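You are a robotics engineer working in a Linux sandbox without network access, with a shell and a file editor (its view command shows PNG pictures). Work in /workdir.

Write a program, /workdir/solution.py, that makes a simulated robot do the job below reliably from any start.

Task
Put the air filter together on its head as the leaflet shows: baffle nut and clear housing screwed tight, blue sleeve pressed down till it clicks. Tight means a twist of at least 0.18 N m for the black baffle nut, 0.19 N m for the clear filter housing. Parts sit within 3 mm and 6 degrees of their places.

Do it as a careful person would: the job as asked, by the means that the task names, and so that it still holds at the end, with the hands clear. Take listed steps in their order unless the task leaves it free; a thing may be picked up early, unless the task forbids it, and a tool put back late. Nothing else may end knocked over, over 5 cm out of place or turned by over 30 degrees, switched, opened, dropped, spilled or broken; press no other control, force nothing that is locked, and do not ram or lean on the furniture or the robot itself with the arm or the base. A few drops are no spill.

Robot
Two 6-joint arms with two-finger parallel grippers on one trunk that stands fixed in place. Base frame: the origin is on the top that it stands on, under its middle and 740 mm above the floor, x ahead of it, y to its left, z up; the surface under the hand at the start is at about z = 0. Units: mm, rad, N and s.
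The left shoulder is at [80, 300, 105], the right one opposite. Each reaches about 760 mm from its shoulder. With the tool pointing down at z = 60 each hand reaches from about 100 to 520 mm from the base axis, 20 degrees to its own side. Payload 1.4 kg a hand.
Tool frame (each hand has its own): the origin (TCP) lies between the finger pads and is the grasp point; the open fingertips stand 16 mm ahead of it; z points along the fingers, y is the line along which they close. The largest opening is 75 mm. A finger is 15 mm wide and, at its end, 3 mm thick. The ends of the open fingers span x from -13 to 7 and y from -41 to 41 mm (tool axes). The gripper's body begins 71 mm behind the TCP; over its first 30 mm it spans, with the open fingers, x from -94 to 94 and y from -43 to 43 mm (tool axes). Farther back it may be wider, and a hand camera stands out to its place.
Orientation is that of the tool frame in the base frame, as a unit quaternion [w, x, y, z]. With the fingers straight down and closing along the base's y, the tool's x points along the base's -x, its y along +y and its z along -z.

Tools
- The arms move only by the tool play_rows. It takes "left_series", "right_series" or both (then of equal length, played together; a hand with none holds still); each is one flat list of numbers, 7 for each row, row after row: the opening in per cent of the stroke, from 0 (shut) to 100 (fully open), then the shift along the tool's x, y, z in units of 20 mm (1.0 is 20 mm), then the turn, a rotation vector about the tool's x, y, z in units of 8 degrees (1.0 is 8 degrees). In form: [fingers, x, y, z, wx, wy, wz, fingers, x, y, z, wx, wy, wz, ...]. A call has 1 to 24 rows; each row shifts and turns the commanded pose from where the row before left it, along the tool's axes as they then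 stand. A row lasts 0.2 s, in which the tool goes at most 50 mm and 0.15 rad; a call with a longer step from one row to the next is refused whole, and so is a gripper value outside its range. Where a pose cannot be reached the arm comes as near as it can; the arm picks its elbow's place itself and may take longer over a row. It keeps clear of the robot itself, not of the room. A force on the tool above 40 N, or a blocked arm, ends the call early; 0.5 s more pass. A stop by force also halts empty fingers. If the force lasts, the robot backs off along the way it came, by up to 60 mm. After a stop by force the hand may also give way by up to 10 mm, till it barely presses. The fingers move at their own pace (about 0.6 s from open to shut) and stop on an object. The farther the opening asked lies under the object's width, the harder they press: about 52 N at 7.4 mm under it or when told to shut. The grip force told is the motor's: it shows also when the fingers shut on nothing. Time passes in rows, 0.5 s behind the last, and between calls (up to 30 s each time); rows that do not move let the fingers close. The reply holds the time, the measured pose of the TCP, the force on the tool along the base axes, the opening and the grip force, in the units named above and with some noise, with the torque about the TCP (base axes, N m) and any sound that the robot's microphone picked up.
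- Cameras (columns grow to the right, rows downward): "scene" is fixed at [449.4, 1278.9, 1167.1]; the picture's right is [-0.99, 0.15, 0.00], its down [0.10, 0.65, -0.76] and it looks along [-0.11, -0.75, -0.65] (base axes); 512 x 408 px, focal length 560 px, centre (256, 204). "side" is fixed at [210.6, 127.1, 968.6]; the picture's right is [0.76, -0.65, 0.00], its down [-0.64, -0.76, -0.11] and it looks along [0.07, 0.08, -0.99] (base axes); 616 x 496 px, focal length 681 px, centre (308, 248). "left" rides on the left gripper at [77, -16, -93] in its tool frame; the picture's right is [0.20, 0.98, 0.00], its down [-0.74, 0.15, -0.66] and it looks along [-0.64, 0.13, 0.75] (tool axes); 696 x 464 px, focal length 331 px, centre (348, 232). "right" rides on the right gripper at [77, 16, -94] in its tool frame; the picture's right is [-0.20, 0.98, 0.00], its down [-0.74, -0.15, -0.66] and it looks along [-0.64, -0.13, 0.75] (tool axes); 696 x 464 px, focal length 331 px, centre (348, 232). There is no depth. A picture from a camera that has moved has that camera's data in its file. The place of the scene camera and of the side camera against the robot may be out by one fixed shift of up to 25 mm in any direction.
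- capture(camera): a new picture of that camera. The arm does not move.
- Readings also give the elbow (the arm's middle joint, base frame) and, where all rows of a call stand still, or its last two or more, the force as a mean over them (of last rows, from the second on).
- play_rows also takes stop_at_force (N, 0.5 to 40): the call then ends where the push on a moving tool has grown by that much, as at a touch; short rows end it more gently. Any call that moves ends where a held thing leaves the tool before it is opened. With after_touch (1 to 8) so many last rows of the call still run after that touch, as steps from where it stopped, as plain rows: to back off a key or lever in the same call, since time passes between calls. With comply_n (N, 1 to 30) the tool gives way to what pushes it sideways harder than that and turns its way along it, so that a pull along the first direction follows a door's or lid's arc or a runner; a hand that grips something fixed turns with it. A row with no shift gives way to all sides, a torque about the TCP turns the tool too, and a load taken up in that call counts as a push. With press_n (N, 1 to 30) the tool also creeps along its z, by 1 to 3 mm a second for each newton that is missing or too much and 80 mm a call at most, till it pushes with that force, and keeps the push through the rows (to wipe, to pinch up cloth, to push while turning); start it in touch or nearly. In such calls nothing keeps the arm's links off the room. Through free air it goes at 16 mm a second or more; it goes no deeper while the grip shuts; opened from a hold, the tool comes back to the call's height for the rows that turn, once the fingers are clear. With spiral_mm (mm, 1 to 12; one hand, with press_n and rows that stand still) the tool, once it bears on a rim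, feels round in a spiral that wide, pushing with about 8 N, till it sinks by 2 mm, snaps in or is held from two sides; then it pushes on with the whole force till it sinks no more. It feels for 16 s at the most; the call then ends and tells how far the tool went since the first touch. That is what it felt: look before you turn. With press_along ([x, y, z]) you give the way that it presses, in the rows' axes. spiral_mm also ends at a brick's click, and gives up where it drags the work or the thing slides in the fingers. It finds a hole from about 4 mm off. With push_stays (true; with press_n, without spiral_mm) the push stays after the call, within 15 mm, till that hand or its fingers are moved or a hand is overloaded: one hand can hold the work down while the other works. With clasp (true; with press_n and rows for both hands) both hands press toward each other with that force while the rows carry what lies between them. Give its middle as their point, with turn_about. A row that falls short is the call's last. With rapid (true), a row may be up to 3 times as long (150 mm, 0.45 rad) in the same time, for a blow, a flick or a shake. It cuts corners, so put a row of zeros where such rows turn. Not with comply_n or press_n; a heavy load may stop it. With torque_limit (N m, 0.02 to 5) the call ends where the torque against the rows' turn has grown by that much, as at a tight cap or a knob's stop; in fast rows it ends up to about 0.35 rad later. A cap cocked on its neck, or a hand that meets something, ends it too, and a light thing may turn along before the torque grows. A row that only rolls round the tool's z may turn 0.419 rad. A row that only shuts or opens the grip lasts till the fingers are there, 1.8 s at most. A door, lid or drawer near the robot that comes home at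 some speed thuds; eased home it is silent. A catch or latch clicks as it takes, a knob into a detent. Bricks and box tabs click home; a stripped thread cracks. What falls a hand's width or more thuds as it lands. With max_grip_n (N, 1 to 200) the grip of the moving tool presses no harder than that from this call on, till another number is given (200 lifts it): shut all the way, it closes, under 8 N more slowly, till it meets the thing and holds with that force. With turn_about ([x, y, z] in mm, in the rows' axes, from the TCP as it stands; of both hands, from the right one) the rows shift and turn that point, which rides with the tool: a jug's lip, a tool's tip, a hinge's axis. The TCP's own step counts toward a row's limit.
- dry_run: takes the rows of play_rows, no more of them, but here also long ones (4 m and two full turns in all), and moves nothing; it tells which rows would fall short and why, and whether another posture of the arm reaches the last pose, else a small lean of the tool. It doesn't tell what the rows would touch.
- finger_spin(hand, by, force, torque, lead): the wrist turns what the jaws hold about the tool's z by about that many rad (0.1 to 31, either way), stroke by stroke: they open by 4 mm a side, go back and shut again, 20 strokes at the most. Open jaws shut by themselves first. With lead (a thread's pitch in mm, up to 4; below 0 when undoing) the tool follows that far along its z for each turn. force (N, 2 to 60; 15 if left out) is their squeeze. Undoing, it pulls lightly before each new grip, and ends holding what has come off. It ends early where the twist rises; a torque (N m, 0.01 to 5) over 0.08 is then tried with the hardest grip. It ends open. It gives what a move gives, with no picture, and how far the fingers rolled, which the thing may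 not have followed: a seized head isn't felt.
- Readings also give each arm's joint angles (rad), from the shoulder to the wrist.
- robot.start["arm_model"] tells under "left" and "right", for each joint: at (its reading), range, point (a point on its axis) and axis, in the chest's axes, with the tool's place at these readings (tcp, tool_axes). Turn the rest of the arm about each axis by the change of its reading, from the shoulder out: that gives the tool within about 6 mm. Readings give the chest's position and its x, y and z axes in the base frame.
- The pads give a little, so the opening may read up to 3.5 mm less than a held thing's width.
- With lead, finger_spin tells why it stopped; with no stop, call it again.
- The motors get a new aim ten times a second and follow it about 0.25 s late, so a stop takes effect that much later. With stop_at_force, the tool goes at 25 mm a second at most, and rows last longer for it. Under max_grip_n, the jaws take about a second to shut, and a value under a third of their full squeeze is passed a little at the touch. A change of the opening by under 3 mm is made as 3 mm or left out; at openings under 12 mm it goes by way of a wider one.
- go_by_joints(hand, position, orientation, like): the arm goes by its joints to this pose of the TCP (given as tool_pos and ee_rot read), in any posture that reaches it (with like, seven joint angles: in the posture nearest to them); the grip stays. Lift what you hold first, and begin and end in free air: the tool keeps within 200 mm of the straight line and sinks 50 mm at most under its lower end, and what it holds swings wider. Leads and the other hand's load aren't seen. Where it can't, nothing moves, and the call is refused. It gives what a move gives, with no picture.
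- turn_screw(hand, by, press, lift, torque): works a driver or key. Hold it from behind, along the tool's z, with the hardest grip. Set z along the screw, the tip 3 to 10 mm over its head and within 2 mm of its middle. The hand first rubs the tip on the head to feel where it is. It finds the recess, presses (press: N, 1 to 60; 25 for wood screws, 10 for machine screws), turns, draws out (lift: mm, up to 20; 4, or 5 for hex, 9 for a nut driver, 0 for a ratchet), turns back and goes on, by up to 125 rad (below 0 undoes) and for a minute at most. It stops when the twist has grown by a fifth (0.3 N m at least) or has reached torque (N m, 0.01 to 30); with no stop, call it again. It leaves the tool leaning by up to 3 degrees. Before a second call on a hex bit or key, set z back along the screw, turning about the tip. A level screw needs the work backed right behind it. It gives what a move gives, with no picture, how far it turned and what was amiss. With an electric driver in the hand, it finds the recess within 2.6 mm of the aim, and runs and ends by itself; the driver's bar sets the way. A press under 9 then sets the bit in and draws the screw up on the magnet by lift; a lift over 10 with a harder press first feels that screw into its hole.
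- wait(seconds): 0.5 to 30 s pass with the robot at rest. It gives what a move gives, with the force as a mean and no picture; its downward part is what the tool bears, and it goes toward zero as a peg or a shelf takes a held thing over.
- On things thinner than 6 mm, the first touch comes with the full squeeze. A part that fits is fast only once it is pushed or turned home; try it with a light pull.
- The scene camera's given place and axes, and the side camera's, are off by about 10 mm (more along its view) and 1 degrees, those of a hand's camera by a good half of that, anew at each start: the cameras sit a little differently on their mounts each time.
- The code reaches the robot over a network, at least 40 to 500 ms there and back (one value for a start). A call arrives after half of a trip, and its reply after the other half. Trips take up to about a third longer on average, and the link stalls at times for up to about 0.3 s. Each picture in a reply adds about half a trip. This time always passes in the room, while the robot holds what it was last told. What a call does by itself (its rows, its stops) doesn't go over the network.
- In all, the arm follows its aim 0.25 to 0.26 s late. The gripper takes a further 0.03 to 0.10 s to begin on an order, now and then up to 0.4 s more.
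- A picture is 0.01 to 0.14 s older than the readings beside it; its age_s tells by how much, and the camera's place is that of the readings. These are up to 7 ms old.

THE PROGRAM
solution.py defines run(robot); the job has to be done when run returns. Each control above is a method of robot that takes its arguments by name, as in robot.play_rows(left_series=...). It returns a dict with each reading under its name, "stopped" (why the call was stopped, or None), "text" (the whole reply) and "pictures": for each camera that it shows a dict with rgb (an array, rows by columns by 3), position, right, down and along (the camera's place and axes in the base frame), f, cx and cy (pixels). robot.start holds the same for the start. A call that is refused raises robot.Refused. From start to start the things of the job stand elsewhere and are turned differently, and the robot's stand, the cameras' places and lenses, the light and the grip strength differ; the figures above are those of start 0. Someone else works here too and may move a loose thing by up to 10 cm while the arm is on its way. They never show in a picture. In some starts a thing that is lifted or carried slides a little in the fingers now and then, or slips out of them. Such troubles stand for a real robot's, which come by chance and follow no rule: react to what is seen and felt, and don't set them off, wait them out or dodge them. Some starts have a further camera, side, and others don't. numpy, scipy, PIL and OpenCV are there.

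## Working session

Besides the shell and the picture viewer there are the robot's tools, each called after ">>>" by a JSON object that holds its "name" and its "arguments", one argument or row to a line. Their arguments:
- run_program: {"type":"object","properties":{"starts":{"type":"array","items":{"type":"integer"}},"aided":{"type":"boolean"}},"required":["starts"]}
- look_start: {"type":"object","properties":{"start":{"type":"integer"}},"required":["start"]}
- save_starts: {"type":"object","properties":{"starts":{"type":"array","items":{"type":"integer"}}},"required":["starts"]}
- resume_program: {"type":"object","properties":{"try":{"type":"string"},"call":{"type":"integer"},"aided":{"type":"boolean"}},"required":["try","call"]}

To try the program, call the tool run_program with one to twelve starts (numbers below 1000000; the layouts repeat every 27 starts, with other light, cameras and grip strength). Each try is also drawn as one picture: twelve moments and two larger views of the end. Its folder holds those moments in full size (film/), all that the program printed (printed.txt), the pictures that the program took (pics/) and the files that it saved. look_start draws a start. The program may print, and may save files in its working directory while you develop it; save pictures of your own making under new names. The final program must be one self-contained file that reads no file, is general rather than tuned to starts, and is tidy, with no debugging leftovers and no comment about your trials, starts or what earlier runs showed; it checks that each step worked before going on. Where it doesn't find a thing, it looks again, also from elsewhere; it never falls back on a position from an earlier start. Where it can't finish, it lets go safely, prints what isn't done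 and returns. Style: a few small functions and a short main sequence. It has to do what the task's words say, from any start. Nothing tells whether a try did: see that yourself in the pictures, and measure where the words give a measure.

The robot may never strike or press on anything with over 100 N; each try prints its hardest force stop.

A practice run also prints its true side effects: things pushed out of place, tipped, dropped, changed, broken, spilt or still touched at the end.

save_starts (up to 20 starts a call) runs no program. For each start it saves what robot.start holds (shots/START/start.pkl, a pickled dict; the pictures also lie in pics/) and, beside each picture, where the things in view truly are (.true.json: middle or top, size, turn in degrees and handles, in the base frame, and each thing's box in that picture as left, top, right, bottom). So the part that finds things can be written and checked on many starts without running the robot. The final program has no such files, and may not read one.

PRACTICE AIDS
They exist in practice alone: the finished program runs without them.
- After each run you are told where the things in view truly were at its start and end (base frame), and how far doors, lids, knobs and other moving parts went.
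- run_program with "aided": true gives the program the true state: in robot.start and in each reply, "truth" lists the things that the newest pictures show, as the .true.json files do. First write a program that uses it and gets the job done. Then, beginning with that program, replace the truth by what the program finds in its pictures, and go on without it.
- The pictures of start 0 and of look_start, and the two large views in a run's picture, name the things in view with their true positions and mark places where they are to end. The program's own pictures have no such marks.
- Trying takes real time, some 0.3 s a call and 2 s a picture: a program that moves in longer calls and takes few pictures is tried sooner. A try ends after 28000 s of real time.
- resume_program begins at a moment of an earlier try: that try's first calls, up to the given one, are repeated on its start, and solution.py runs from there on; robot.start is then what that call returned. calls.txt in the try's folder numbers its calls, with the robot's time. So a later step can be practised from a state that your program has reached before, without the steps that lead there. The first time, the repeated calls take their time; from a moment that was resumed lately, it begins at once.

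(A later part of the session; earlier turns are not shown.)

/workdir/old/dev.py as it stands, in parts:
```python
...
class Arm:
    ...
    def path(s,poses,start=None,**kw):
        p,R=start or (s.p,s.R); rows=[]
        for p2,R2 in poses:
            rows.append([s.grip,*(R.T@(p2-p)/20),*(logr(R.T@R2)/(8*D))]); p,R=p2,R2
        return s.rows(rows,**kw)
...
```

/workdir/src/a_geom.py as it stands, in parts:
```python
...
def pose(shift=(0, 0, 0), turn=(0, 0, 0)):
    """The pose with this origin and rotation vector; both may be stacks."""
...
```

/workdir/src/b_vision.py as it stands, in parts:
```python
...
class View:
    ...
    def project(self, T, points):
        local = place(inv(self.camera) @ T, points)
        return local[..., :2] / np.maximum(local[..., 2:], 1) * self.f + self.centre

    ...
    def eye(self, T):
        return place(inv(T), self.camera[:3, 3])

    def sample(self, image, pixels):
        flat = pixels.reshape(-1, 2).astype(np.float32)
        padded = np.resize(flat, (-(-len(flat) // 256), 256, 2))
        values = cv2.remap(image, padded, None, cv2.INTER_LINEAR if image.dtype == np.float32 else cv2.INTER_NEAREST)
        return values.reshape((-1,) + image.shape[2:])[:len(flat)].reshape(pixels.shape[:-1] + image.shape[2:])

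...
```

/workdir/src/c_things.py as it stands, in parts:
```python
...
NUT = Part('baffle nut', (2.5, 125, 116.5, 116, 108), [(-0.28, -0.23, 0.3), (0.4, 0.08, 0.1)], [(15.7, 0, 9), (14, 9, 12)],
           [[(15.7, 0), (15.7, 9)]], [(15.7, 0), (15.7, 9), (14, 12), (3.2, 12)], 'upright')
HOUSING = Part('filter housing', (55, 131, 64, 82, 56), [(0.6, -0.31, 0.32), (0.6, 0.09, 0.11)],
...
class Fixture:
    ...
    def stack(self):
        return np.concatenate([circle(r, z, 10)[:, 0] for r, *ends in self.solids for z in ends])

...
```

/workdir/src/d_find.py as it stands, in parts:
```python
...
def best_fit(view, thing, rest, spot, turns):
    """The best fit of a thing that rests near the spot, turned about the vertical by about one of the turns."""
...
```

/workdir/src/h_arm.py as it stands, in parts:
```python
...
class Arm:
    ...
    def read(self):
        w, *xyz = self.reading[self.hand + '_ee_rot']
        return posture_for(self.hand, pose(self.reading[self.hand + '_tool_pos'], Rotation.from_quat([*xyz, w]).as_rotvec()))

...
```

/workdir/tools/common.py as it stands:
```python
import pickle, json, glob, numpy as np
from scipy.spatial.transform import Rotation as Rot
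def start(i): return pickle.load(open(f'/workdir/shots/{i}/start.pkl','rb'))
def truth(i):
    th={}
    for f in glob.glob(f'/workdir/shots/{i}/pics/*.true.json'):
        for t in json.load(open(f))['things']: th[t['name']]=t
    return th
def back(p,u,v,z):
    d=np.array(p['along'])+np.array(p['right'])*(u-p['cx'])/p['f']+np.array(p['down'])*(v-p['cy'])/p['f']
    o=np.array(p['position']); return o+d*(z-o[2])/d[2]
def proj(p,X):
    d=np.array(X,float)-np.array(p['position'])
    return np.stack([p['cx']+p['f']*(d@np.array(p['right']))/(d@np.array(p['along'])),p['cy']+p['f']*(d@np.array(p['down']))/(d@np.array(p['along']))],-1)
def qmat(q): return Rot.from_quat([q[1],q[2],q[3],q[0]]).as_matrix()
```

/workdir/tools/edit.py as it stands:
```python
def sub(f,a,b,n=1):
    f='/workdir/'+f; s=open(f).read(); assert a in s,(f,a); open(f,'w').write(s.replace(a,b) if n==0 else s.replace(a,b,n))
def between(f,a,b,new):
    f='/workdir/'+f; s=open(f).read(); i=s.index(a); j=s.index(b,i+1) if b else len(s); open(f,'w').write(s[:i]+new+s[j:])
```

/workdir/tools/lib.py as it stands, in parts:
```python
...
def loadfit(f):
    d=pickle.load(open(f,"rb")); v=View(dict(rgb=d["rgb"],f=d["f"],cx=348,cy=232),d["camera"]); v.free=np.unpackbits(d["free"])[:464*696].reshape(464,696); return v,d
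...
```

View /workdir/view/s.png

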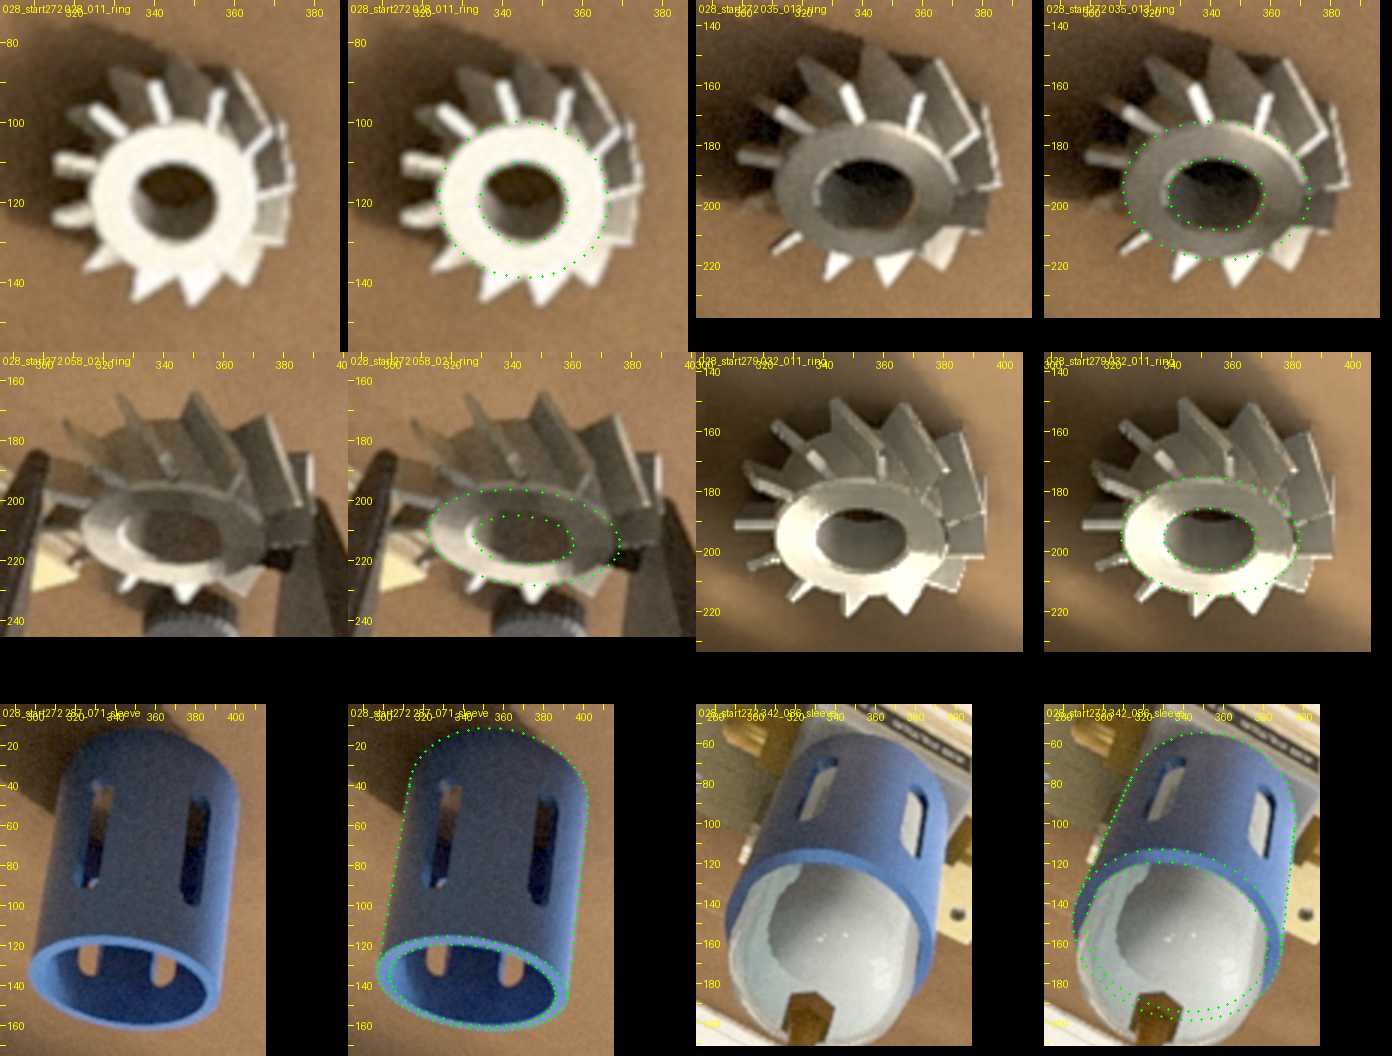

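```bash
cd /workdir; python3 - <<'EOF'
exec(open('/workdir/tools/edit.py').read())
sub('src/c_things.py', "[(15.7, 0), (15.7, 9), (14, 12), (3.2, 12)], 'upright')", "[(15.7, 0), (15.7, 9), (14, 12), (3.2, 12), (3.2, 0)], 'upright lying flipped')")
EOF
cat > /tmp/t5.py <<'EOF'
exec(open('/workdir/tools/lib.py').read())
import os
from multiprocessing import Pool
fs=[]
for d in sorted(glob.glob('/workdir/runs/02[12358]_start*')):
    al=sorted(glob.glob(d+'/fits/*_nut.pkl'))
    for f in al:
        if 'sight' in f: continue
        dd=pickle.load(open(f,'rb'))
        if abs(dd['prior'][2,3])<1e-6 and dd['share']>0.35 and int(os.path.basename(f)[:3])>27: fs.append(f)
def one(f):
    v,d=loadfit(f); T=d['pose']; out=[]
    for rest in (NUT.rests[0],NUT.rests[2]):
        fit=best_fit(v,NUT,rest,T[:3,3]*[1,1,0],[0]); out+=[fit.share,fit.samples,fit.pose[2,3]]
    return f,np.linalg.norm(v.eye(T)),*out
if __name__=='__main__':
    R=Pool(2).map(one,fs)
    R.sort(key=lambda r:r[2]-r[5])
    print(len(R))
    for r in R[:30]+R[-3:]: print(r[0][14:],'dist %.0f up %.2f %d %.1f  flip %.2f %d %.1f'%r[1:])
EOF
python3 /tmp/t5.py
cat > /tmp/t6.py <<'EOF'
exec(open('/workdir/tools/lib.py').read())
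ims=[]
for f in ['runs/028_start272/fits/287_071_sleeve.pkl','runs/028_start272/fits/294_073_sleeve.pkl']:
    v,d=loadfit(f); T=d['pose']; e=v.eye(T); a0=np.arctan2(e[1],e[0])
    a=a0+np.linspace(-1.2,1.2,500); z=np.linspace(62,0,496)
    P=np.stack(np.broadcast_arrays(27.3*np.cos(a)[None],27.3*np.sin(a)[None],z[:,None]),-1)
    im=v.sample(v.rgb,v.project(T,P.reshape(-1,3))).reshape(496,500,3); im=(255*(im/255)**0.6).astype(np.uint8); im[248]=(255,0,0); im[::80]=(0,255,0); ims.append(im)
Image.fromarray(np.hstack(ims)).save('view/s.png')
EOF
python3 /tmp/t6.py
```

```text
188
028_start273/fits/108_046_nut.pkl dist 213 up 0.55 142 3.4  flip 0.73 125 13.7
028_start273/fits/111_047_nut.pkl dist 159 up 0.54 140 2.4  flip 0.72 127 12.6
028_start270/fits/090_036_nut.pkl dist 153 up 0.64 144 0.1  flip 0.80 118 12.2
028_start278/fits/094_035_nut.pkl dist 144 up 0.67 142 0.5  flip 0.81 120 11.5
028_start273/fits/114_048_nut.pkl dist 143 up 0.54 138 1.1  flip 0.67 129 12.3
023_start265/fits/098_037_nut.pkl dist 134 up 0.62 138 0.8  flip 0.75 123 11.9
028_start271/fits/104_041_nut.pkl dist 211 up 0.71 146 4.1  flip 0.82 120 13.4
022_start258/fits/084_037_nut.pkl dist 170 up 0.64 142 0.1  flip 0.75 120 10.7
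023_start259/fits/084_034_nut.pkl dist 212 up 0.75 145 1.6  flip 0.86 121 12.0
028_start278/fits/106_038_nut.pkl dist 144 up 0.67 143 0.1  flip 0.78 118 11.7
028_start270/fits/093_037_nut.pkl dist 136 up 0.64 141 -1.2  flip 0.74 120 10.8
028_start273/fits/091_038_nut.pkl dist 162 up 0.70 146 -0.1  flip 0.80 116 11.3
021_start224/fits/087_038_nut.pkl dist 141 up 0.67 142 -0.9  flip 0.77 121 10.3
023_start263/fits/092_039_nut.pkl dist 154 up 0.70 141 0.3  flip 0.79 121 12.3
028_start280/fits/162_050_nut.pkl dist 141 up 0.74 144 1.9  flip 0.83 113 12.0
021_start217/fits/120_051_nut.pkl dist 369 up 0.76 109 4.8  flip 0.84 97 14.7
028_start278/fits/109_039_nut.pkl dist 127 up 0.68 139 0.1  flip 0.77 120 11.2
023_start250/fits/111_043_nut.pkl dist 143 up 0.73 141 -0.1  flip 0.81 120 11.7
022_start257/fits/105_048_nut.pkl dist 143 up 0.70 142 -0.2  flip 0.78 119 10.7
023_start260/fits/093_039_nut.pkl dist 149 up 0.73 142 1.5  flip 0.80 120 11.3
028_start280/fits/159_049_nut.pkl dist 157 up 0.74 151 3.7  flip 0.81 106 13.6
023_start263/fits/089_038_nut.pkl dist 171 up 0.75 144 0.5  flip 0.82 119 13.1
021_start243/fits/087_038_nut.pkl dist 209 up 0.76 157 4.4  flip 0.83 107 13.8
028_start274/fits/089_035_nut.pkl dist 159 up 0.64 139 0.6  flip 0.71 125 13.2
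022_start256/fits/099_043_nut.pkl dist 136 up 0.69 141 0.1  flip 0.76 119 12.0
025_start269/fits/226_060_nut.pkl dist 170 up 0.75 146 0.0  flip 0.81 118 9.8
023_start265/fits/096_036_nut.pkl dist 151 up 0.68 140 0.9  flip 0.74 122 12.4
021_start243/fits/092_040_nut.pkl dist 142 up 0.68 142 -0.6  flip 0.75 119 11.3
022_start245/fits/087_036_nut.pkl dist 139 up 0.70 140 -0.0  flip 0.77 120 10.8
028_start278/fits/097_036_nut.pkl dist 127 up 0.66 140 -0.5  flip 0.73 120 10.6
025_start269/fits/364_091_nut.pkl dist 404 up 0.86 144 -2.3  flip 0.70 131 17.3
025_start269/fits/309_079_nut.pkl dist 392 up 0.84 145 -3.6  flip 0.67 130 17.5
025_start296/fits/158_058_nut.pkl dist 139 up 0.69 138 -2.2  flip 0.45 134 9.6
```

View /workdir/view/s.png

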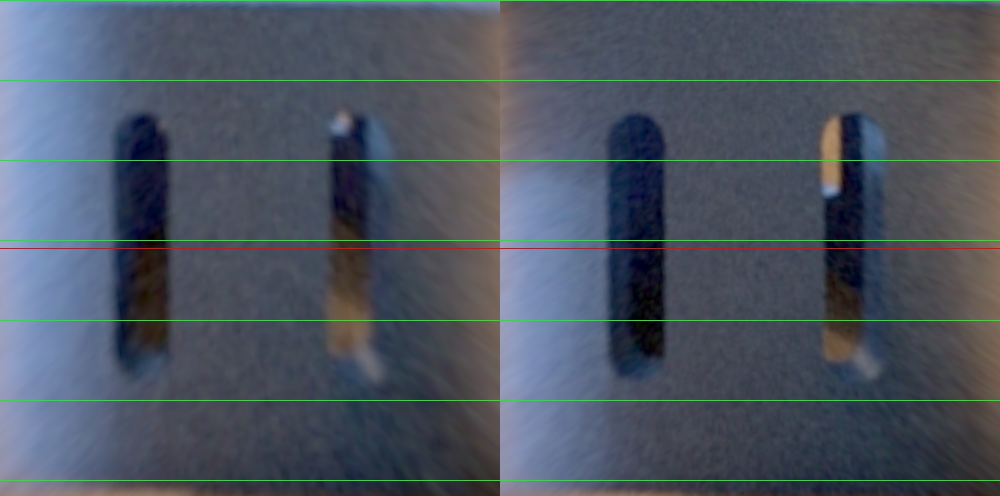

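```bash
cd /workdir; ls; wc -l src/*.py; cat src/c_things.py
```

```text
old
pics
runs
shots
solution.py
src
start0
tools
view
   81 src/a_geom.py
  186 src/b_vision.py
  132 src/c_things.py
  110 src/d_find.py
   96 src/e_kin.py
   45 src/f_route.py
   78 src/g_belief.py
  140 src/h_arm.py
  121 src/i_plan.py
  161 src/j_look.py
  248 src/k_steps.py
   56 src/z_main.py
 1454 total


# ---------------------------------------------------------------- the things of the job

WORKPLACE = np.array([330., 100, 0])


class Part:
    """A body of revolution. solids are cylinders (radius, low, high); sides are its profiles and rims its round
    edges, both as (radius, z). heights tells where on its axis it is gripped, and how high its lower face stands
    when it is clear of the stack, about to touch its guide, caught by that guide, and seated."""

    def __init__(self, name, heights, colour, solids, sides, rims, rests):
        self.name, self.colour = name, np.float32(colour)
        self.hold, self.entry, self.touch, self.caught, self.seat = heights
        self.boxes, self.solids, self.sides, self.rims = [], solids, sides, rims
        self.last_seen = WORKPLACE
        self.radius, self.height = solids[0][0], solids[-1][2]
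        self.hull = np.concatenate([circle(r, z, r / 2.5)[:, 0] for r, *ends in solids for z in ends])
        ways = {'upright': np.eye(4), 'lying': frame((-self.height / 2, 0, self.radius), X, -Z),
                'flipped': frame(self.height * Z, -Z, X)}
        self.rests = [ways[rest] for rest in rests.split()]

    def outline(self, eye):
        step = self.radius / 9
        lines = np.concatenate([circle(r, z, step) for r, z in self.rims] + [flanks(p, eye, step) for p in self.sides])
        return lines[~hidden(lines[:, 0], eye, cylinders=self.solids)]

    def balls(self, T):
        """Small balls that fill the part's shape at this pose."""
        rims = [circle(r - 4, z, 12)[:, 0] for r, low, high in self.solids if r > 4 for z in np.linspace(low + 4, high - 4, 2 + high // 30)]
        return balls(place(T, np.concatenate(rims)), 4)


RING = Part('swirl ring', (3, 124, 109, 98, 66), [(0.82, -0.24, 0.3), (0.35, 0.09, 0.13)], [(16.5, 0, 10)],
            [], [(12.15, 10), (6.3, 10)], 'upright')
ELEMENT = Part('filter element', (20, 124, 109, 98, 76), [(0.35, 0.03, -0.34), (0.55, 0.12, 0.2)], [(13, 0, 32)],
               [[(13, 0), (13, 32)]], [(13, 0.3), (13, 31.7), (6.3, 31.8), (6.3, 0.2)], 'upright lying')
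NUT = Part('baffle nut', (2.5, 125, 116.5, 116, 108), [(-0.28, -0.23, 0.3), (0.4, 0.08, 0.1)], [(15.7, 0, 9), (14, 9, 12)],
           [[(15.7, 0), (15.7, 9)]], [(15.7, 0), (15.7, 9), (14, 12), (3.2, 12), (3.2, 0)], 'upright lying flipped')
HOUSING = Part('filter housing', (55, 131, 64, 82, 56), [(0.6, -0.31, 0.32), (0.6, 0.09, 0.11)],
               [(23.4, 0, 77), (12, 77, 86), (5.5, 86, 93), (3.1, 93, 100)],
               [[(23.4, 0), (23.4, 77), (19.5, 81.5), (13, 86), (6, 88)], [(6.3, 88), (6.3, 93.4)], [(3.1, 93.4), (3.1, 100)]],
               [(23.5, 0), (20.3, 0), (23.5, 8.8), (3.1, 100)], 'lying upright')
SLEEVE = Part('guard sleeve', (50, 166, 80, 66, 56), [(-0.15, -0.5, 0.7), (0.9, 0.2, 0.22)], [(27.3, 0, 62)],
              [[(27.3, 0), (27.3, 62)]], [(27.3, 0), (27.3, 62), (23.9, 62), (23.9, 0)], 'upright lying')
PARTS = RING, ELEMENT, NUT, HOUSING, SLEEVE
STUD_TOP, COLLAR, TIGHT = 114, 8.8, 0.3


class Fixture:
    """The filter head in its plywood cradle, with the parts that are mounted on it so far."""
    name, radius, rests = 'filter head', 55, [np.eye(4)]
    colour = np.float32([(0.72, -0.2, 0.08), (0.35, 0.07, 0.13)])
    boxes = [((-70, -50, 0), (70, 50, 18)), ((-27, -27, 0), (27, 27, 56)), ((-32, 28, 0), (32, 46, 40.5)),
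             ((-32, -46, 0), (32, -28, 40.5)), ((-52, -8, 28), (52, 8, 44))]
    hull = np.concatenate([grid(*zip(*box)) for box in boxes])
    edges = np.concatenate(
        [rectangle((-70, -50), (70, 50), 18, 4), rectangle((-26.8, -26.8), (26.8, 26.8), 56, 3), circle(19.4, 66.2, 3),
         rectangle((-32, 28), (32, 46), 40.5, 5), rectangle((-32, -46), (32, -28), 40.5, 5)]
        + [circle(3.5, 18, 2.5, centre) for centre in grid((-58, 58), (-38, 38))])

    def __init__(self):
        self.mounted = ()

    @property
    def solids(self):
        own = [(19.5, 56, 66), (5.85, 66, 107), (3, 107, STUD_TOP)]
        return own + [(r, low + part.seat, high + part.seat) for part in self.mounted for r, low, high in part.solids]

    def stack(self):
        return np.concatenate([circle(r, z, 10)[:, 0] for r, *ends in self.solids for z in ends])

    def outline(self, eye):
        lines = np.concatenate([self.edges, flanks([(5.85, 66), (5.85, 104)], eye, 2)])
        return lines[~hidden(lines[:, 0], eye, self.boxes, self.solids)]


FIXTURE = Fixture()


def on_head(part, is_there):
    FIXTURE.mounted = PARTS[:PARTS.index(part) + bool(is_there)]


# ---------------------------------------------------------------- the left gripper as its own camera sees it

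# In tool axes, with y from the finger's pad.
MOUNT = frame((77.5, -16.2, -93.25), (-0.643, 0.133, 0.754), (0.2025, 0.979, 0))
FINGER_EDGES = {
    -1: np.array([(-51.7, 2.4, -36.5), (-17.3, 0, 1.7), (-4.3, 0, 15.8), (6.8, 0, 15.8), (6.1, 2.9, 15.8),
                  (6.6, 7.5, -11.5), (6.6, 25.1, -53.4), (6.4, 25.3, -58.9)]),
    1: np.array([(-50.0, 2.2, -34.3), (-16.9, 0, 2.2), (-4.5, 0, 15.8), (6.8, 0, 15.8), (6.5, 2.7, 15.1),
                 (6.6, 7.3, -11.1), (6.5, 22.9, -47.9), (5.8, 23.7, -62.6)])}
CARRIAGE = grid((-90, 8), (-64, 64), (-100, -60))


def finger_corners(opening):
    return [(edge + opening / 2 * Y) * [1, side, 1] for side, edge in FINGER_EDGES.items()]


def finger_outline(opening):
    lines = []
    for corners in finger_corners(opening):
        outward = np.sign(corners[-1, 1]) * Y
        outs = (-X - outward, Z - X - outward, Z - outward, X + Z, X + Z + outward, X + Z + outward, X + outward)
        lines += [segment(a, b, out) for a, b, out in zip(corners, corners[1:], outs)]
    return np.concatenate(lines)


def fit_mount(picture, opening):
    """The hand camera's pose in the tool frame, from where it sees the fingers, and the fit's quality."""
    view, outline = View(picture, MOUNT), finger_outline(opening)
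    shifts = pose(grid(*[np.arange(-18, 19, 3)] * 3))
    at, normal = view.trace(shifts, outline)
    level = np.log(view.smooth.mean(2) + 10)
    seen = view.sample(view.free, at + 5 * normal) * view.sample(view.free, at - 5 * normal)
    contrast = np.clip(view.sample(level, at + 5 * normal) - view.sample(level, at - 5 * normal), -0.5, 0.5)
    best = shifts[np.argmax((contrast * seen).sum(1) / np.maximum(seen.sum(1), 60))]
    fit = view.fit(best, lambda eye: outline, np.eye(4), spread(8, 0.5 * DEG), (10, 8, 6, 4, 3, 2, 2), unit(np.ones(3)))
    return inv(fit.pose) @ view.camera, fit.share


def hand_view(picture, tool, mount, opening):
    """The view of a hand camera, with the fingers and their carriage masked."""
    view = View(picture, tool @ mount)
    for corners in finger_corners(opening):
        root = corners[-1] * [1, 1, 0] - 62 * Z
        view.cover(tool, np.vstack([corners[:6], corners[5] * [1, 1, 0] - 20 * Z]))
        view.cover(tool, np.vstack([corners[[0, 5, 6, 7]], root, corners[0] - [25, 0, 25]]))
    view.cover(tool, CARRIAGE)
    return view
```

```bash
cd /workdir; cat src/a_geom.py src/b_vision.py
```

```text
"""Assemble the air filter: swirl ring, element, baffle nut, housing, guard sleeve.

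Lengths are in mm, angles in rad, poses are 4 x 4 matrices. A part's frame has its origin in the middle of the face
that goes down on the head and z along its axis. The fixture's frame stands on the table under the stud.
"""
import copy
import functools
import itertools
from collections import namedtuple

import cv2
import numpy as np
from scipy.spatial.transform import Rotation

DEG = np.pi / 180
X, Y, Z = np.eye(3)


# ---------------------------------------------------------------- geometry

def unit(v):
    return v / np.maximum(np.linalg.norm(v, axis=-1, keepdims=True), 1e-9)


def pose(shift=(0, 0, 0), turn=(0, 0, 0)):
    """The pose with this origin and rotation vector; both may be stacks."""
    shift, turn = np.broadcast_arrays(np.asarray(shift, float), np.asarray(turn, float))
    T = np.zeros(shift.shape[:-1] + (4, 4))
    T[..., :3, :3] = Rotation.from_rotvec(turn.reshape(-1, 3).copy()).as_matrix().reshape(T[..., :3, :3].shape)
    T[..., :3, 3], T[..., 3, 3] = shift, 1
    return T


def frame(origin, z, x):
    """The pose with this origin and z axis, and its x axis as near to x as can be."""
    z = unit(np.asarray(z, float))
    y = unit(np.cross(z, x))
    T = np.eye(4)
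    T[:3] = np.column_stack([np.cross(y, z), y, z, origin])
    return T


def inv(T):
    return np.linalg.inv(T)


def place(T, points):
    return np.asarray(points, float) @ np.swapaxes(T[..., :3, :3], -1, -2) + (T[..., None, :3, 3] if T.ndim > 2 else T[:3, 3])


def turn_of(T):
    return Rotation.from_matrix(T[..., :3, :3]).as_rotvec()


def twist(T):
    return np.concatenate([T[..., :3, 3], turn_of(T)], -1)


def twisted(x):
    return pose(x[..., :3], x[..., 3:])


def spread(shift, turn):
    """The covariance of a pose that may be off by so much."""
    return np.diag(np.r_[np.ones(3) * shift, np.ones(3) * turn] ** 2)


def raised(T, height):
    return pose(np.multiply.outer(height, Z)) @ T


def angle(a, b):
    return float(np.arccos(np.clip(unit(a) @ unit(b), -1, 1)))


def grid(*axes):
    return np.array(list(itertools.product(*axes)), float)


def backed(T, distance):
    return T @ pose(-np.multiply.outer(distance, Z))


# ---------------------------------------------------------------- fitting outlines to pictures
# An outline is an array (n, 3, 3): for each sample its point, its tangent and a vector that points out of the body.

def segment(a, b, out, step=3.0):
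    a, b = np.asarray(a, float), np.asarray(b, float)
    n = max(1, round(np.linalg.norm(b - a) / step))
    points = a + (b - a) * ((np.arange(n) + 0.5) / n)[:, None]
    return np.stack(np.broadcast_arrays(points, unit(b - a), np.asarray(out, float)), 1)


def circle(radius, z, step=2.0, centre=(0, 0)):
    a = np.linspace(0, 2 * np.pi, max(8, round(2 * np.pi * radius / step)), endpoint=False)
    out = np.stack([np.cos(a), np.sin(a), 0 * a], 1)
    return np.stack([out * radius + [*centre, z], np.cross(Z, out), out], 1)


def rectangle(low, high, z, step):
    corners = [(low[0], low[1], z), (high[0], low[1], z), (high[0], high[1], z), (low[0], high[1], z)]
    return np.concatenate([segment(corners[i - 1], corners[i], out, step) for i, out in enumerate((-X, -Y, X, Y))])


def flanks(profile, eye, step=2.0):
    """The silhouette that the eye sees of a body of revolution round z, given as (radius, z) from the bottom up."""
    lines, slopes = [np.zeros((0, 3, 3))], [(r1 - r0) / (z1 - z0) for (r0, z0), (r1, z1) in itertools.pairwise(profile)]
    for (r0, z0), (r1, z1), slope in zip(profile, profile[1:], slopes):
        cosine = (r0 + slope * (eye[2] - z0)) / max(np.hypot(*eye[:2]), 1e-6)
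        for a in np.arctan2(eye[1], eye[0]) + np.array([1, -1]) * np.arccos(cosine) if abs(cosine) < 1 else ():
            out = np.array([np.cos(a), np.sin(a), 0])
            lines.append(segment(r0 * out + z0 * Z, r1 * out + z1 * Z, out - slope * Z, step))
    for corner, pair in zip(profile[1:], itertools.pairwise(slopes)):
        rim = circle(*corner, step)
        below, above = (((eye - rim[:, 0]) * (rim[:, 2] - slope * Z)).sum(1) > 0 for slope in pair)
        lines.append(rim[below != above])
    return np.concatenate(lines)


def hidden(points, eye, boxes=(), cylinders=()):
    """Which points lie behind a box (low corner, high corner) or a cylinder round z (radius, low, high)."""
    ray = eye - points
    ray[np.abs(ray) < 1e-6] = 1e-6
    blocked = np.zeros(len(points), bool)
    least = 0.8 / np.linalg.norm(ray, axis=1)
    for low, high in boxes:
        a, b = (np.add(low, 0.2) - points) / ray, (np.subtract(high, 0.2) - points) / ray
        blocked |= np.minimum(np.maximum(a, b).min(1), 1) > np.maximum(np.minimum(a, b).max(1), least)
    for radius, low, high in cylinders:
        a, b = (low + 0.2 - points[:, 2]) / ray[:, 2], (high - 0.2 - points[:, 2]) / ray[:, 2]
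        flat = (ray[:, :2] ** 2).sum(1)
        middle = -(points[:, :2] * ray[:, :2]).sum(1) / flat
        half = np.sqrt(np.maximum(middle ** 2 - ((points[:, :2] ** 2).sum(1) - (radius - 0.2) ** 2) / flat, 0))
        leave = np.minimum(np.minimum(np.maximum(a, b), middle + half), 1)
        blocked |= leave > np.maximum(np.maximum(np.minimum(a, b), middle - half), least)
    return blocked


WOOD = np.float32([4.6, 0.26, -0.36])
Fit = namedtuple('Fit', 'pose doubt share samples')


class View:
    """A picture, the pose of its camera, and masks of the pixels that are free of the hand or show known things.

    A pixel's tint is its log brightness, its log of red over green and its log of blue over green.
    """

    def __init__(self, picture, camera=None):
        self.rgb = np.ascontiguousarray(picture['rgb'][..., :3], np.float32)
        self.smooth = cv2.GaussianBlur(self.rgb, (0, 0), 0.8)
        self.f, self.centre = picture['f'], np.array([picture['cx'], picture['cy']]) - 0.5
        self.camera = frame(picture['position'], picture['along'], picture['right']) if camera is None else camera
        self.free = np.ones(self.rgb.shape[:2], np.uint8)
        self.known, self.fields = False, {}

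    def project(self, T, points):
        local = place(inv(self.camera) @ T, points)
        return local[..., :2] / np.maximum(local[..., 2:], 1) * self.f + self.centre

    def rays(self, pixels):
        flat = (np.asarray(pixels, float) - self.centre) / self.f
        return unit(np.concatenate([flat, np.ones_like(flat[..., :1])], -1)) @ self.camera[:3, :3].T

    def on_level(self, pixels, height):
        """Where the pixels' rays meet a level plane; far away for rays that never do."""
        rays = self.rays(pixels)
        return self.camera[:3, 3] + rays * (height - self.camera[2, 3]) / np.minimum(rays[..., 2:], -1e-3)

    def eye(self, T):
        return place(inv(T), self.camera[:3, 3])

    def sample(self, image, pixels):
        flat = pixels.reshape(-1, 2).astype(np.float32)
        padded = np.resize(flat, (-(-len(flat) // 256), 256, 2))
        values = cv2.remap(image, padded, None, cv2.INTER_LINEAR if image.dtype == np.float32 else cv2.INTER_NEAREST)
        return values.reshape((-1,) + image.shape[2:])[:len(flat)].reshape(pixels.shape[:-1] + image.shape[2:])

    def patch(self, T, points, margin=0):
        """A mask of the hull of the points, widened by so many pixels."""
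        mask, points = np.zeros_like(self.free), points[place(inv(self.camera) @ T, points)[:, 2] > 5]
        if len(points):
            hull = cv2.convexHull(np.clip(self.project(T, points), -4000, 4000).round().astype(np.int32))
            cv2.polylines(cv2.fillConvexPoly(mask, hull, 1), [hull], True, 1, 2 * margin + 1)
        return mask > 0

    def cover(self, T, points, margin=3):
        self.free[self.patch(T, points, margin)] = 0

    def trace(self, T, outline):
        """The outline's pixels, and their unit normals, pointing out of the body."""
        at, along, out = (self.project(T, outline[:, 0] + 0.1 * v) for v in (0, outline[:, 1], outline[:, 2]))
        normal = unit((along - at)[..., ::-1] * [1, -1])
        return at, normal * np.where((normal * (out - at)).sum(-1, keepdims=True) < 0, -1, 1)

    def field(self, blur):
        """The direction of the edges at each pixel, as the doubled angle's cosine and sine times their clarity."""
        if blur not in self.fields:
            level = np.log(self.smooth + 25)
            gx, gy = (cv2.Sobel(level, cv2.CV_32F, *d, scale=1 / 8) for d in ((1, 0), (0, 1)))
            xx, xy, yy = (gx * gx).sum(2), (gx * gy).sum(2), (gy * gy).sum(2)
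            both = np.dstack([xx - yy, 2 * xy]) / (xx + yy + 0.035 ** 2)[..., None]
            self.fields[blur] = cv2.GaussianBlur(both, (0, 0), blur) if blur else both
        return self.fields[blur]

    def agreement(self, T, outline, blur=0):
        """How well edges run along the outline, from 0 (chance) to 1, for one pose or a stack of them."""
        at, n = self.trace(T, outline)
        field, seen = self.sample(self.field(blur), at), self.sample(self.free, at)
        along = field[..., 0] * (n[..., 0] ** 2 - n[..., 1] ** 2) + field[..., 1] * 2 * n[..., 0] * n[..., 1]
        return (along * seen).sum(-1) / np.maximum(seen.sum(-1), 0.35 * len(outline))

    def nearest_edges(self, at, normal, reach, polarity=None):
        """For each pixel: the offset along its normal to the likeliest edge, and a weight for it."""
        steps = np.arange(-reach - 1.5, reach + 1.6, 0.5)
        line = at[:, None] + steps[:, None] * normal[:, None]
        side = normal[:, None, ::-1] * [1, -1]
        profile = sum(self.sample(self.smooth, line + k * side) for k in (-1, 0, 1)) / 3
        slope = (profile[:, 2:] - profile[:, :-2]) / (profile.mean((1, 2), keepdims=True) + 25)
        strength = np.linalg.norm(slope, axis=2) if polarity is None else np.maximum(slope @ polarity, 0)
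        before, peak, after = strength[:, :-2], strength[:, 1:-1], strength[:, 2:]
        offsets = steps[2:-2]
        merit = (peak >= before) * (peak >= after) * np.sqrt(peak) * np.exp(-0.7 * (offsets / reach) ** 2)
        pick = np.arange(len(at)), merit.argmax(1)
        fine = 0.25 * (after - before)[pick] / np.maximum((2 * peak - before - after)[pick], 1e-6)
        clear = self.sample(self.free, line).min(1) * (merit[pick] > 0)
        return offsets[pick[1]] + np.clip(fine, -0.5, 0.5), clear * peak[pick] ** 2 / (peak[pick] ** 2 + 0.05 ** 2)

    def fit(self, T, outline_of, prior, doubt, reaches=(6, 4, 3, 2, 2), polarity=None):
        """Draw the pose T onto the picture's edges; outline_of(eye) gives the outline.

        doubt is the covariance of the prior pose, as shift and turn in its own axes. Returns the pose, its
        covariance, the share of the visible outline that lies on edges and the number of its samples.
        """
        x, stiff = twist(inv(prior) @ T), inv(doubt)
        nudges = np.vstack([np.zeros(6), np.diag([1e-2] * 3 + [1e-4] * 3)])
        for reach in reaches:
            poses = prior @ twisted(x + nudges)
            outline = outline_of(self.eye(poses[0]))
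            at, normal = self.trace(poses[0], outline)
            miss, weight = self.nearest_edges(at, normal, reach, polarity)
            slopes = ((self.project(poses[1:], outline[:, 0]) - at) * normal).sum(-1).T / nudges.sum(0)
            step = np.zeros(6)
            for scale in (reach, reach / 2, reach / 4, reach / 4):
                w = weight / (1 + ((miss - slopes @ step) / scale) ** 2) ** 2 / (0.5 + reach / 4) ** 2
                firmness = slopes.T * w @ slopes + stiff
                step = np.linalg.solve(firmness, slopes.T * w @ miss - stiff @ x)
            x += step
        seen = max(self.sample(self.free, at).sum(), 0.35 * len(outline), 1)
        return Fit(prior @ twisted(x), inv(firmness), (weight * (np.abs(miss - slopes @ step) < 0.9)).sum() / seen, seen)

    def contrast(self):
        """Each pixel's tint less that of the table's wood nearby."""
        level = np.log(self.smooth + 8)
        tint = np.dstack([level.mean(2), level[..., 0] - level[..., 1], level[..., 2] - level[..., 1]])
        brown = (np.abs(tint[..., 1:] - WOOD[1:]) < (0.14, 0.18)).all(2)
        tint -= np.median(tint[brown], 0) if brown.any() else WOOD
        wood = (np.abs(tint) < (0.7, 0.09, 0.14)).all(2).astype(np.float32)[..., None]
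        shade = cv2.blur(cv2.blur(np.dstack([tint * wood, wood]), (35, 35)), (35, 35))
        return tint - shade[..., :3] / (shade[..., 3:] + 0.05)

    def likeness(self, colour):
        """How near each pixel comes to a colour, given as a contrast and its spread."""
        near = np.exp(-0.5 * (((self.contrast - colour[0]) / colour[1]) ** 2).sum(2))
        like_wood = np.exp(-0.5 * ((self.contrast[..., 1:] / np.float32([0.06, 0.09])) ** 2).sum(2))
        return np.where(self.known, 0, near * (1 - like_wood) * self.free)
```

```bash
cd /workdir; cat src/j_look.py
```

```text
# ---------------------------------------------------------------- looking round

SURVEY = [np.array([swing * DEG, -0.05, 1.29, 1.48, 0.93, 2.0]) for swing in (-55, -35, -15, 5, 30)]
MAST_FOOT = np.concatenate([circle(48, z, 20)[:, 0] for z in (0, 90)])
SURE, CERTAIN = 0.4, 0.6


def wake(arm):
    """Raise the hand, and calibrate its camera against the fingers at three openings."""
    arm.travel(HIGH)
    fits = []
    for aperture in (75, 52, 28):
        arm.grip(aperture)
        fits.append(fit_mount(arm.picture(), arm.opening))
    arm.belief.mount = max(fits, key=lambda fit: fit[1])[0]
    note('mount', np.array([f[1] for f in fits]))  #DEV


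def viewpoints(arm, point, distance, leans=(0, 0.6)):
    """Free postures from which the hand camera looks down on the point, past the fingers; the nearest first."""
    side, lean, roll = (RANDOM.uniform(*ends, (2500, 1)) for ends in ((0, 2 * np.pi), leans, (0, 2 * np.pi)))
    cameras = pose(point, side * Z) @ pose(turn=lean * X) @ pose(turn=roll * Z) @ DOWN @ pose(-distance * Z, -0.3 * X)
    q = posture_for(arm.hand, cameras @ inv(arm.belief.mount))
    q = q[arm.slack(q) > 0.08]
    if len(q):
        q = q[clearance(arm.hand, q, arm.carried(), arm.bodies() + [ABOVE_PARTS]) > 30]
    return q[np.argsort(np.linalg.norm(q - arm.posture, axis=1))]


def see_head(arm, view, guess=None):
    found = arm.belief.measure(view, FIXTURE, HEAD, guess, 0.5)
    arm.places[FIXTURE] = arm.where(HEAD)
    return found


def learn_head(arm, view, sighting):
    if FIXTURE not in arm.places:
        arm.belief.put(HEAD, sighting.pose)
    see_head(arm, view, spun(sighting.pose, np.pi * (sighting.pose[:3, 0] @ arm.where(HEAD)[:3, 0] < 0)))


def calibrate(arm):
    """Look at the fixture from three sides, to learn the errors of the joints."""
    postures = viewpoints(arm, arm.places[FIXTURE][:3, 3] + 30 * Z, 270)
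    for roll in (1.6, 0, -1.6):
        arm.travel(postures[np.argmin(np.abs(postures[:, 5] - roll) + np.abs(postures[:, 4] - np.pi / 2))])
        view = arm.look()
        sighting = find(view, FIXTURE, np.eye(4), arm.places[FIXTURE][:3, 3], 90)
        if sighting.score > SURE:
            learn_head(arm, view, sighting)


def sight(arm, view, part, rests):
    """The best sighting of the part in a view, leaving out all else that is known to stand there."""
    hulls = [(np.eye(4), MAST_FOOT), (arm.places[LEAFLET], LEAFLET_EDGES[:, 0]), (arm.places[FIXTURE], FIXTURE.stack())]
    hulls += [(T, thing.hull) for thing, T in arm.places.items() if thing not in (part, LEAFLET)]
    view.known = np.any([arm.corrected(view).patch(T, hull) for T, hull in hulls], 0)
    sighting = max((find(view, part, rest) for rest in rests), key=lambda s: s.score)
    keep(view, part, sighting)  #DEV
    note('  sight', part.name, '%.2f' % sighting.score, sighting.pose[:3, 3] if sighting.score else '', sighting.rest[2, 2])  #DEV
    return sighting


def learn_place(arm, part, sighting):
    """Make a sighted part the arm's target."""
    T, rest = sighting.pose, sighting.rest
    if is_round(part, rest):
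        T = frame(T[:3, 3], T[:3, 2], rest[:3, 0])
    arm.belief.rest = rest
    arm.belief.put(TARGET, T @ inv(rest), 1e-3 if is_round(part, rest) else 0.2)
    arm.belief.measure(sighting.view, part, TARGET, T, 0.3)
    arm.places[part] = arm.where(TARGET)
    part.last_seen = arm.places[part][:3, 3]
    note('   at', part.name, place(arm.places[part], part.height / 2 * Z))  #DEV


def survey(arm):
    """Sweep the hand camera over the table from high up, and place the fixture, the leaflet and the parts."""
    arm.grip(0, 5)
    views = []
    for posture in SURVEY:
        arm.follow(posture[None])
        views.append(arm.look())
    sightings = sorted((find(view, FIXTURE, np.eye(4)) for view in views), key=lambda s: -s.score)
    note('fixture', np.array([s.score for s in sightings]))  #DEV
    if sightings[0].score < SURE / 2:
        raise Trouble('the filter head was not found')
    for sighting in sightings[:max(1, sum(s.score > SURE for s in sightings))]:
        arm.belief.moved(1.0)
        learn_head(arm, sighting.view, sighting)
    fixed = [View(picture) for name, picture in arm.robot.start['pictures'].items() if name not in BASES]
    arm.places[LEAFLET] = find_leaflet([arm.corrected(view) for view in views] + fixed)[0] @ LEAFLET_FACE
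    calibrate(arm)
    for part in reversed(PARTS):
        sighting = max((sight(arm, view, part, part.rests[:1]) for view in views), key=lambda s: s.score)
        if sighting.score > SURE:
            arm.belief.moved(1.0)
            learn_place(arm, part, sighting)
    note('leaflet', (arm.places[LEAFLET] @ inv(LEAFLET_FACE))[:3, 3], 'head', arm.belief.x[HEAD] / [1, 1, DEG], 'offsets', arm.belief.x[OFFSET] / DEG)  #DEV


def search(arm, part):
    """Look for a part from one place after another, beginning where it was last seen."""
    near, sightings = part.last_seen * [1, 1, 0], []
    points = sorted(grid((170, 350, 530), (-220, -40, 140, 320, 500), [0]), key=lambda point: np.linalg.norm(point - near))
    for point in [near] + points:
        for posture in viewpoints(arm, point, 300)[:1]:
            arm.travel(posture)
            sighting = sight(arm, arm.look(), part, part.rests)
            if sighting.score > SURE:
                sightings.append(sighting)
        if sum(s.score for s in sightings if np.linalg.norm((s.pose - sightings[-1].pose)[:3, 3]) < 25) > CERTAIN:
            break
    if not sightings:
        raise Trouble('it is nowhere to be seen')
    on_head(part, False)
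    learn_place(arm, part, max(sightings, key=lambda s: s.score))


def fit_on_head(view, head, part, tries):
    """The best fit of the part, partly hidden by the fixture, from the likeliest of these poses on the head."""
    def outline(eye):
        lines = part.outline(eye)
        return lines[~hidden(lines[:, 0] + T[2, 3] * Z, view.eye(head), FIXTURE.boxes, FIXTURE.solids)]

    on_head(part, False)
    T = tries[np.argmax(view.agreement(tries, part.outline(view.eye(raised(head, part.seat))), 1))]
    fit = view.fit(T, outline, T, spread((0.8, 0.8, 3), 1.5 * DEG), (4, 3, 2, 2))
    on_head(part, True)
    note('INSPECT', part.name, '%.2f' % fit.share, twist(inv(head) @ fit.pose) / [1, 1, 1, DEG, DEG, DEG])  #DEV
    sketch(view, part, T, fit)  #DEV
    return fit


def inspect(arm, part):
    """How high the part stands on the head, square or askew, seen at a slant; None if it is not seen there."""
    on_head(part, True)
    for posture in viewpoints(arm, arm.places[FIXTURE][:3, 3] + (part.seat + part.height / 2) * Z, 200, (0.6, 0.9))[:1]:
        arm.travel(posture)
    view = arm.look()
    see_head(arm, view)
    head = arm.where(HEAD)
    square = raised(head, np.arange(part.seat - 4, part.entry))
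    askew = RANDOM.choice(square, 5000) @ twisted(RANDOM.normal(0, [2.5, 2.5, 0.3, 0.05, 0.05, 0], (5000, 6)))
    for tries, least in ((square, SURE), (askew, SURE + 0.08)):
        fit = fit_on_head(arm.corrected(view), head, part, tries)
        if fit.share > least:
            return fit.pose[2, 3]


def see_load(arm, view):
    """Measure how the part sits in the fingers, whether it has slid or not, and mask it."""
    slid = copy.deepcopy(arm.belief)
    slid.P[HELD, HELD] += spread((5, 0.1, 5), (0, 0.15, 0))
    firm = arm.belief.measure(view, arm.load, HELD)
    if firm < 0.8 and slid.measure(view, arm.load, HELD) > firm + 0.08:
        arm.belief = slid
        note('  SLID', slid.x[HELD])  #DEV
    arm.corrected(view).cover(arm.where(HELD), arm.load.hull)
```

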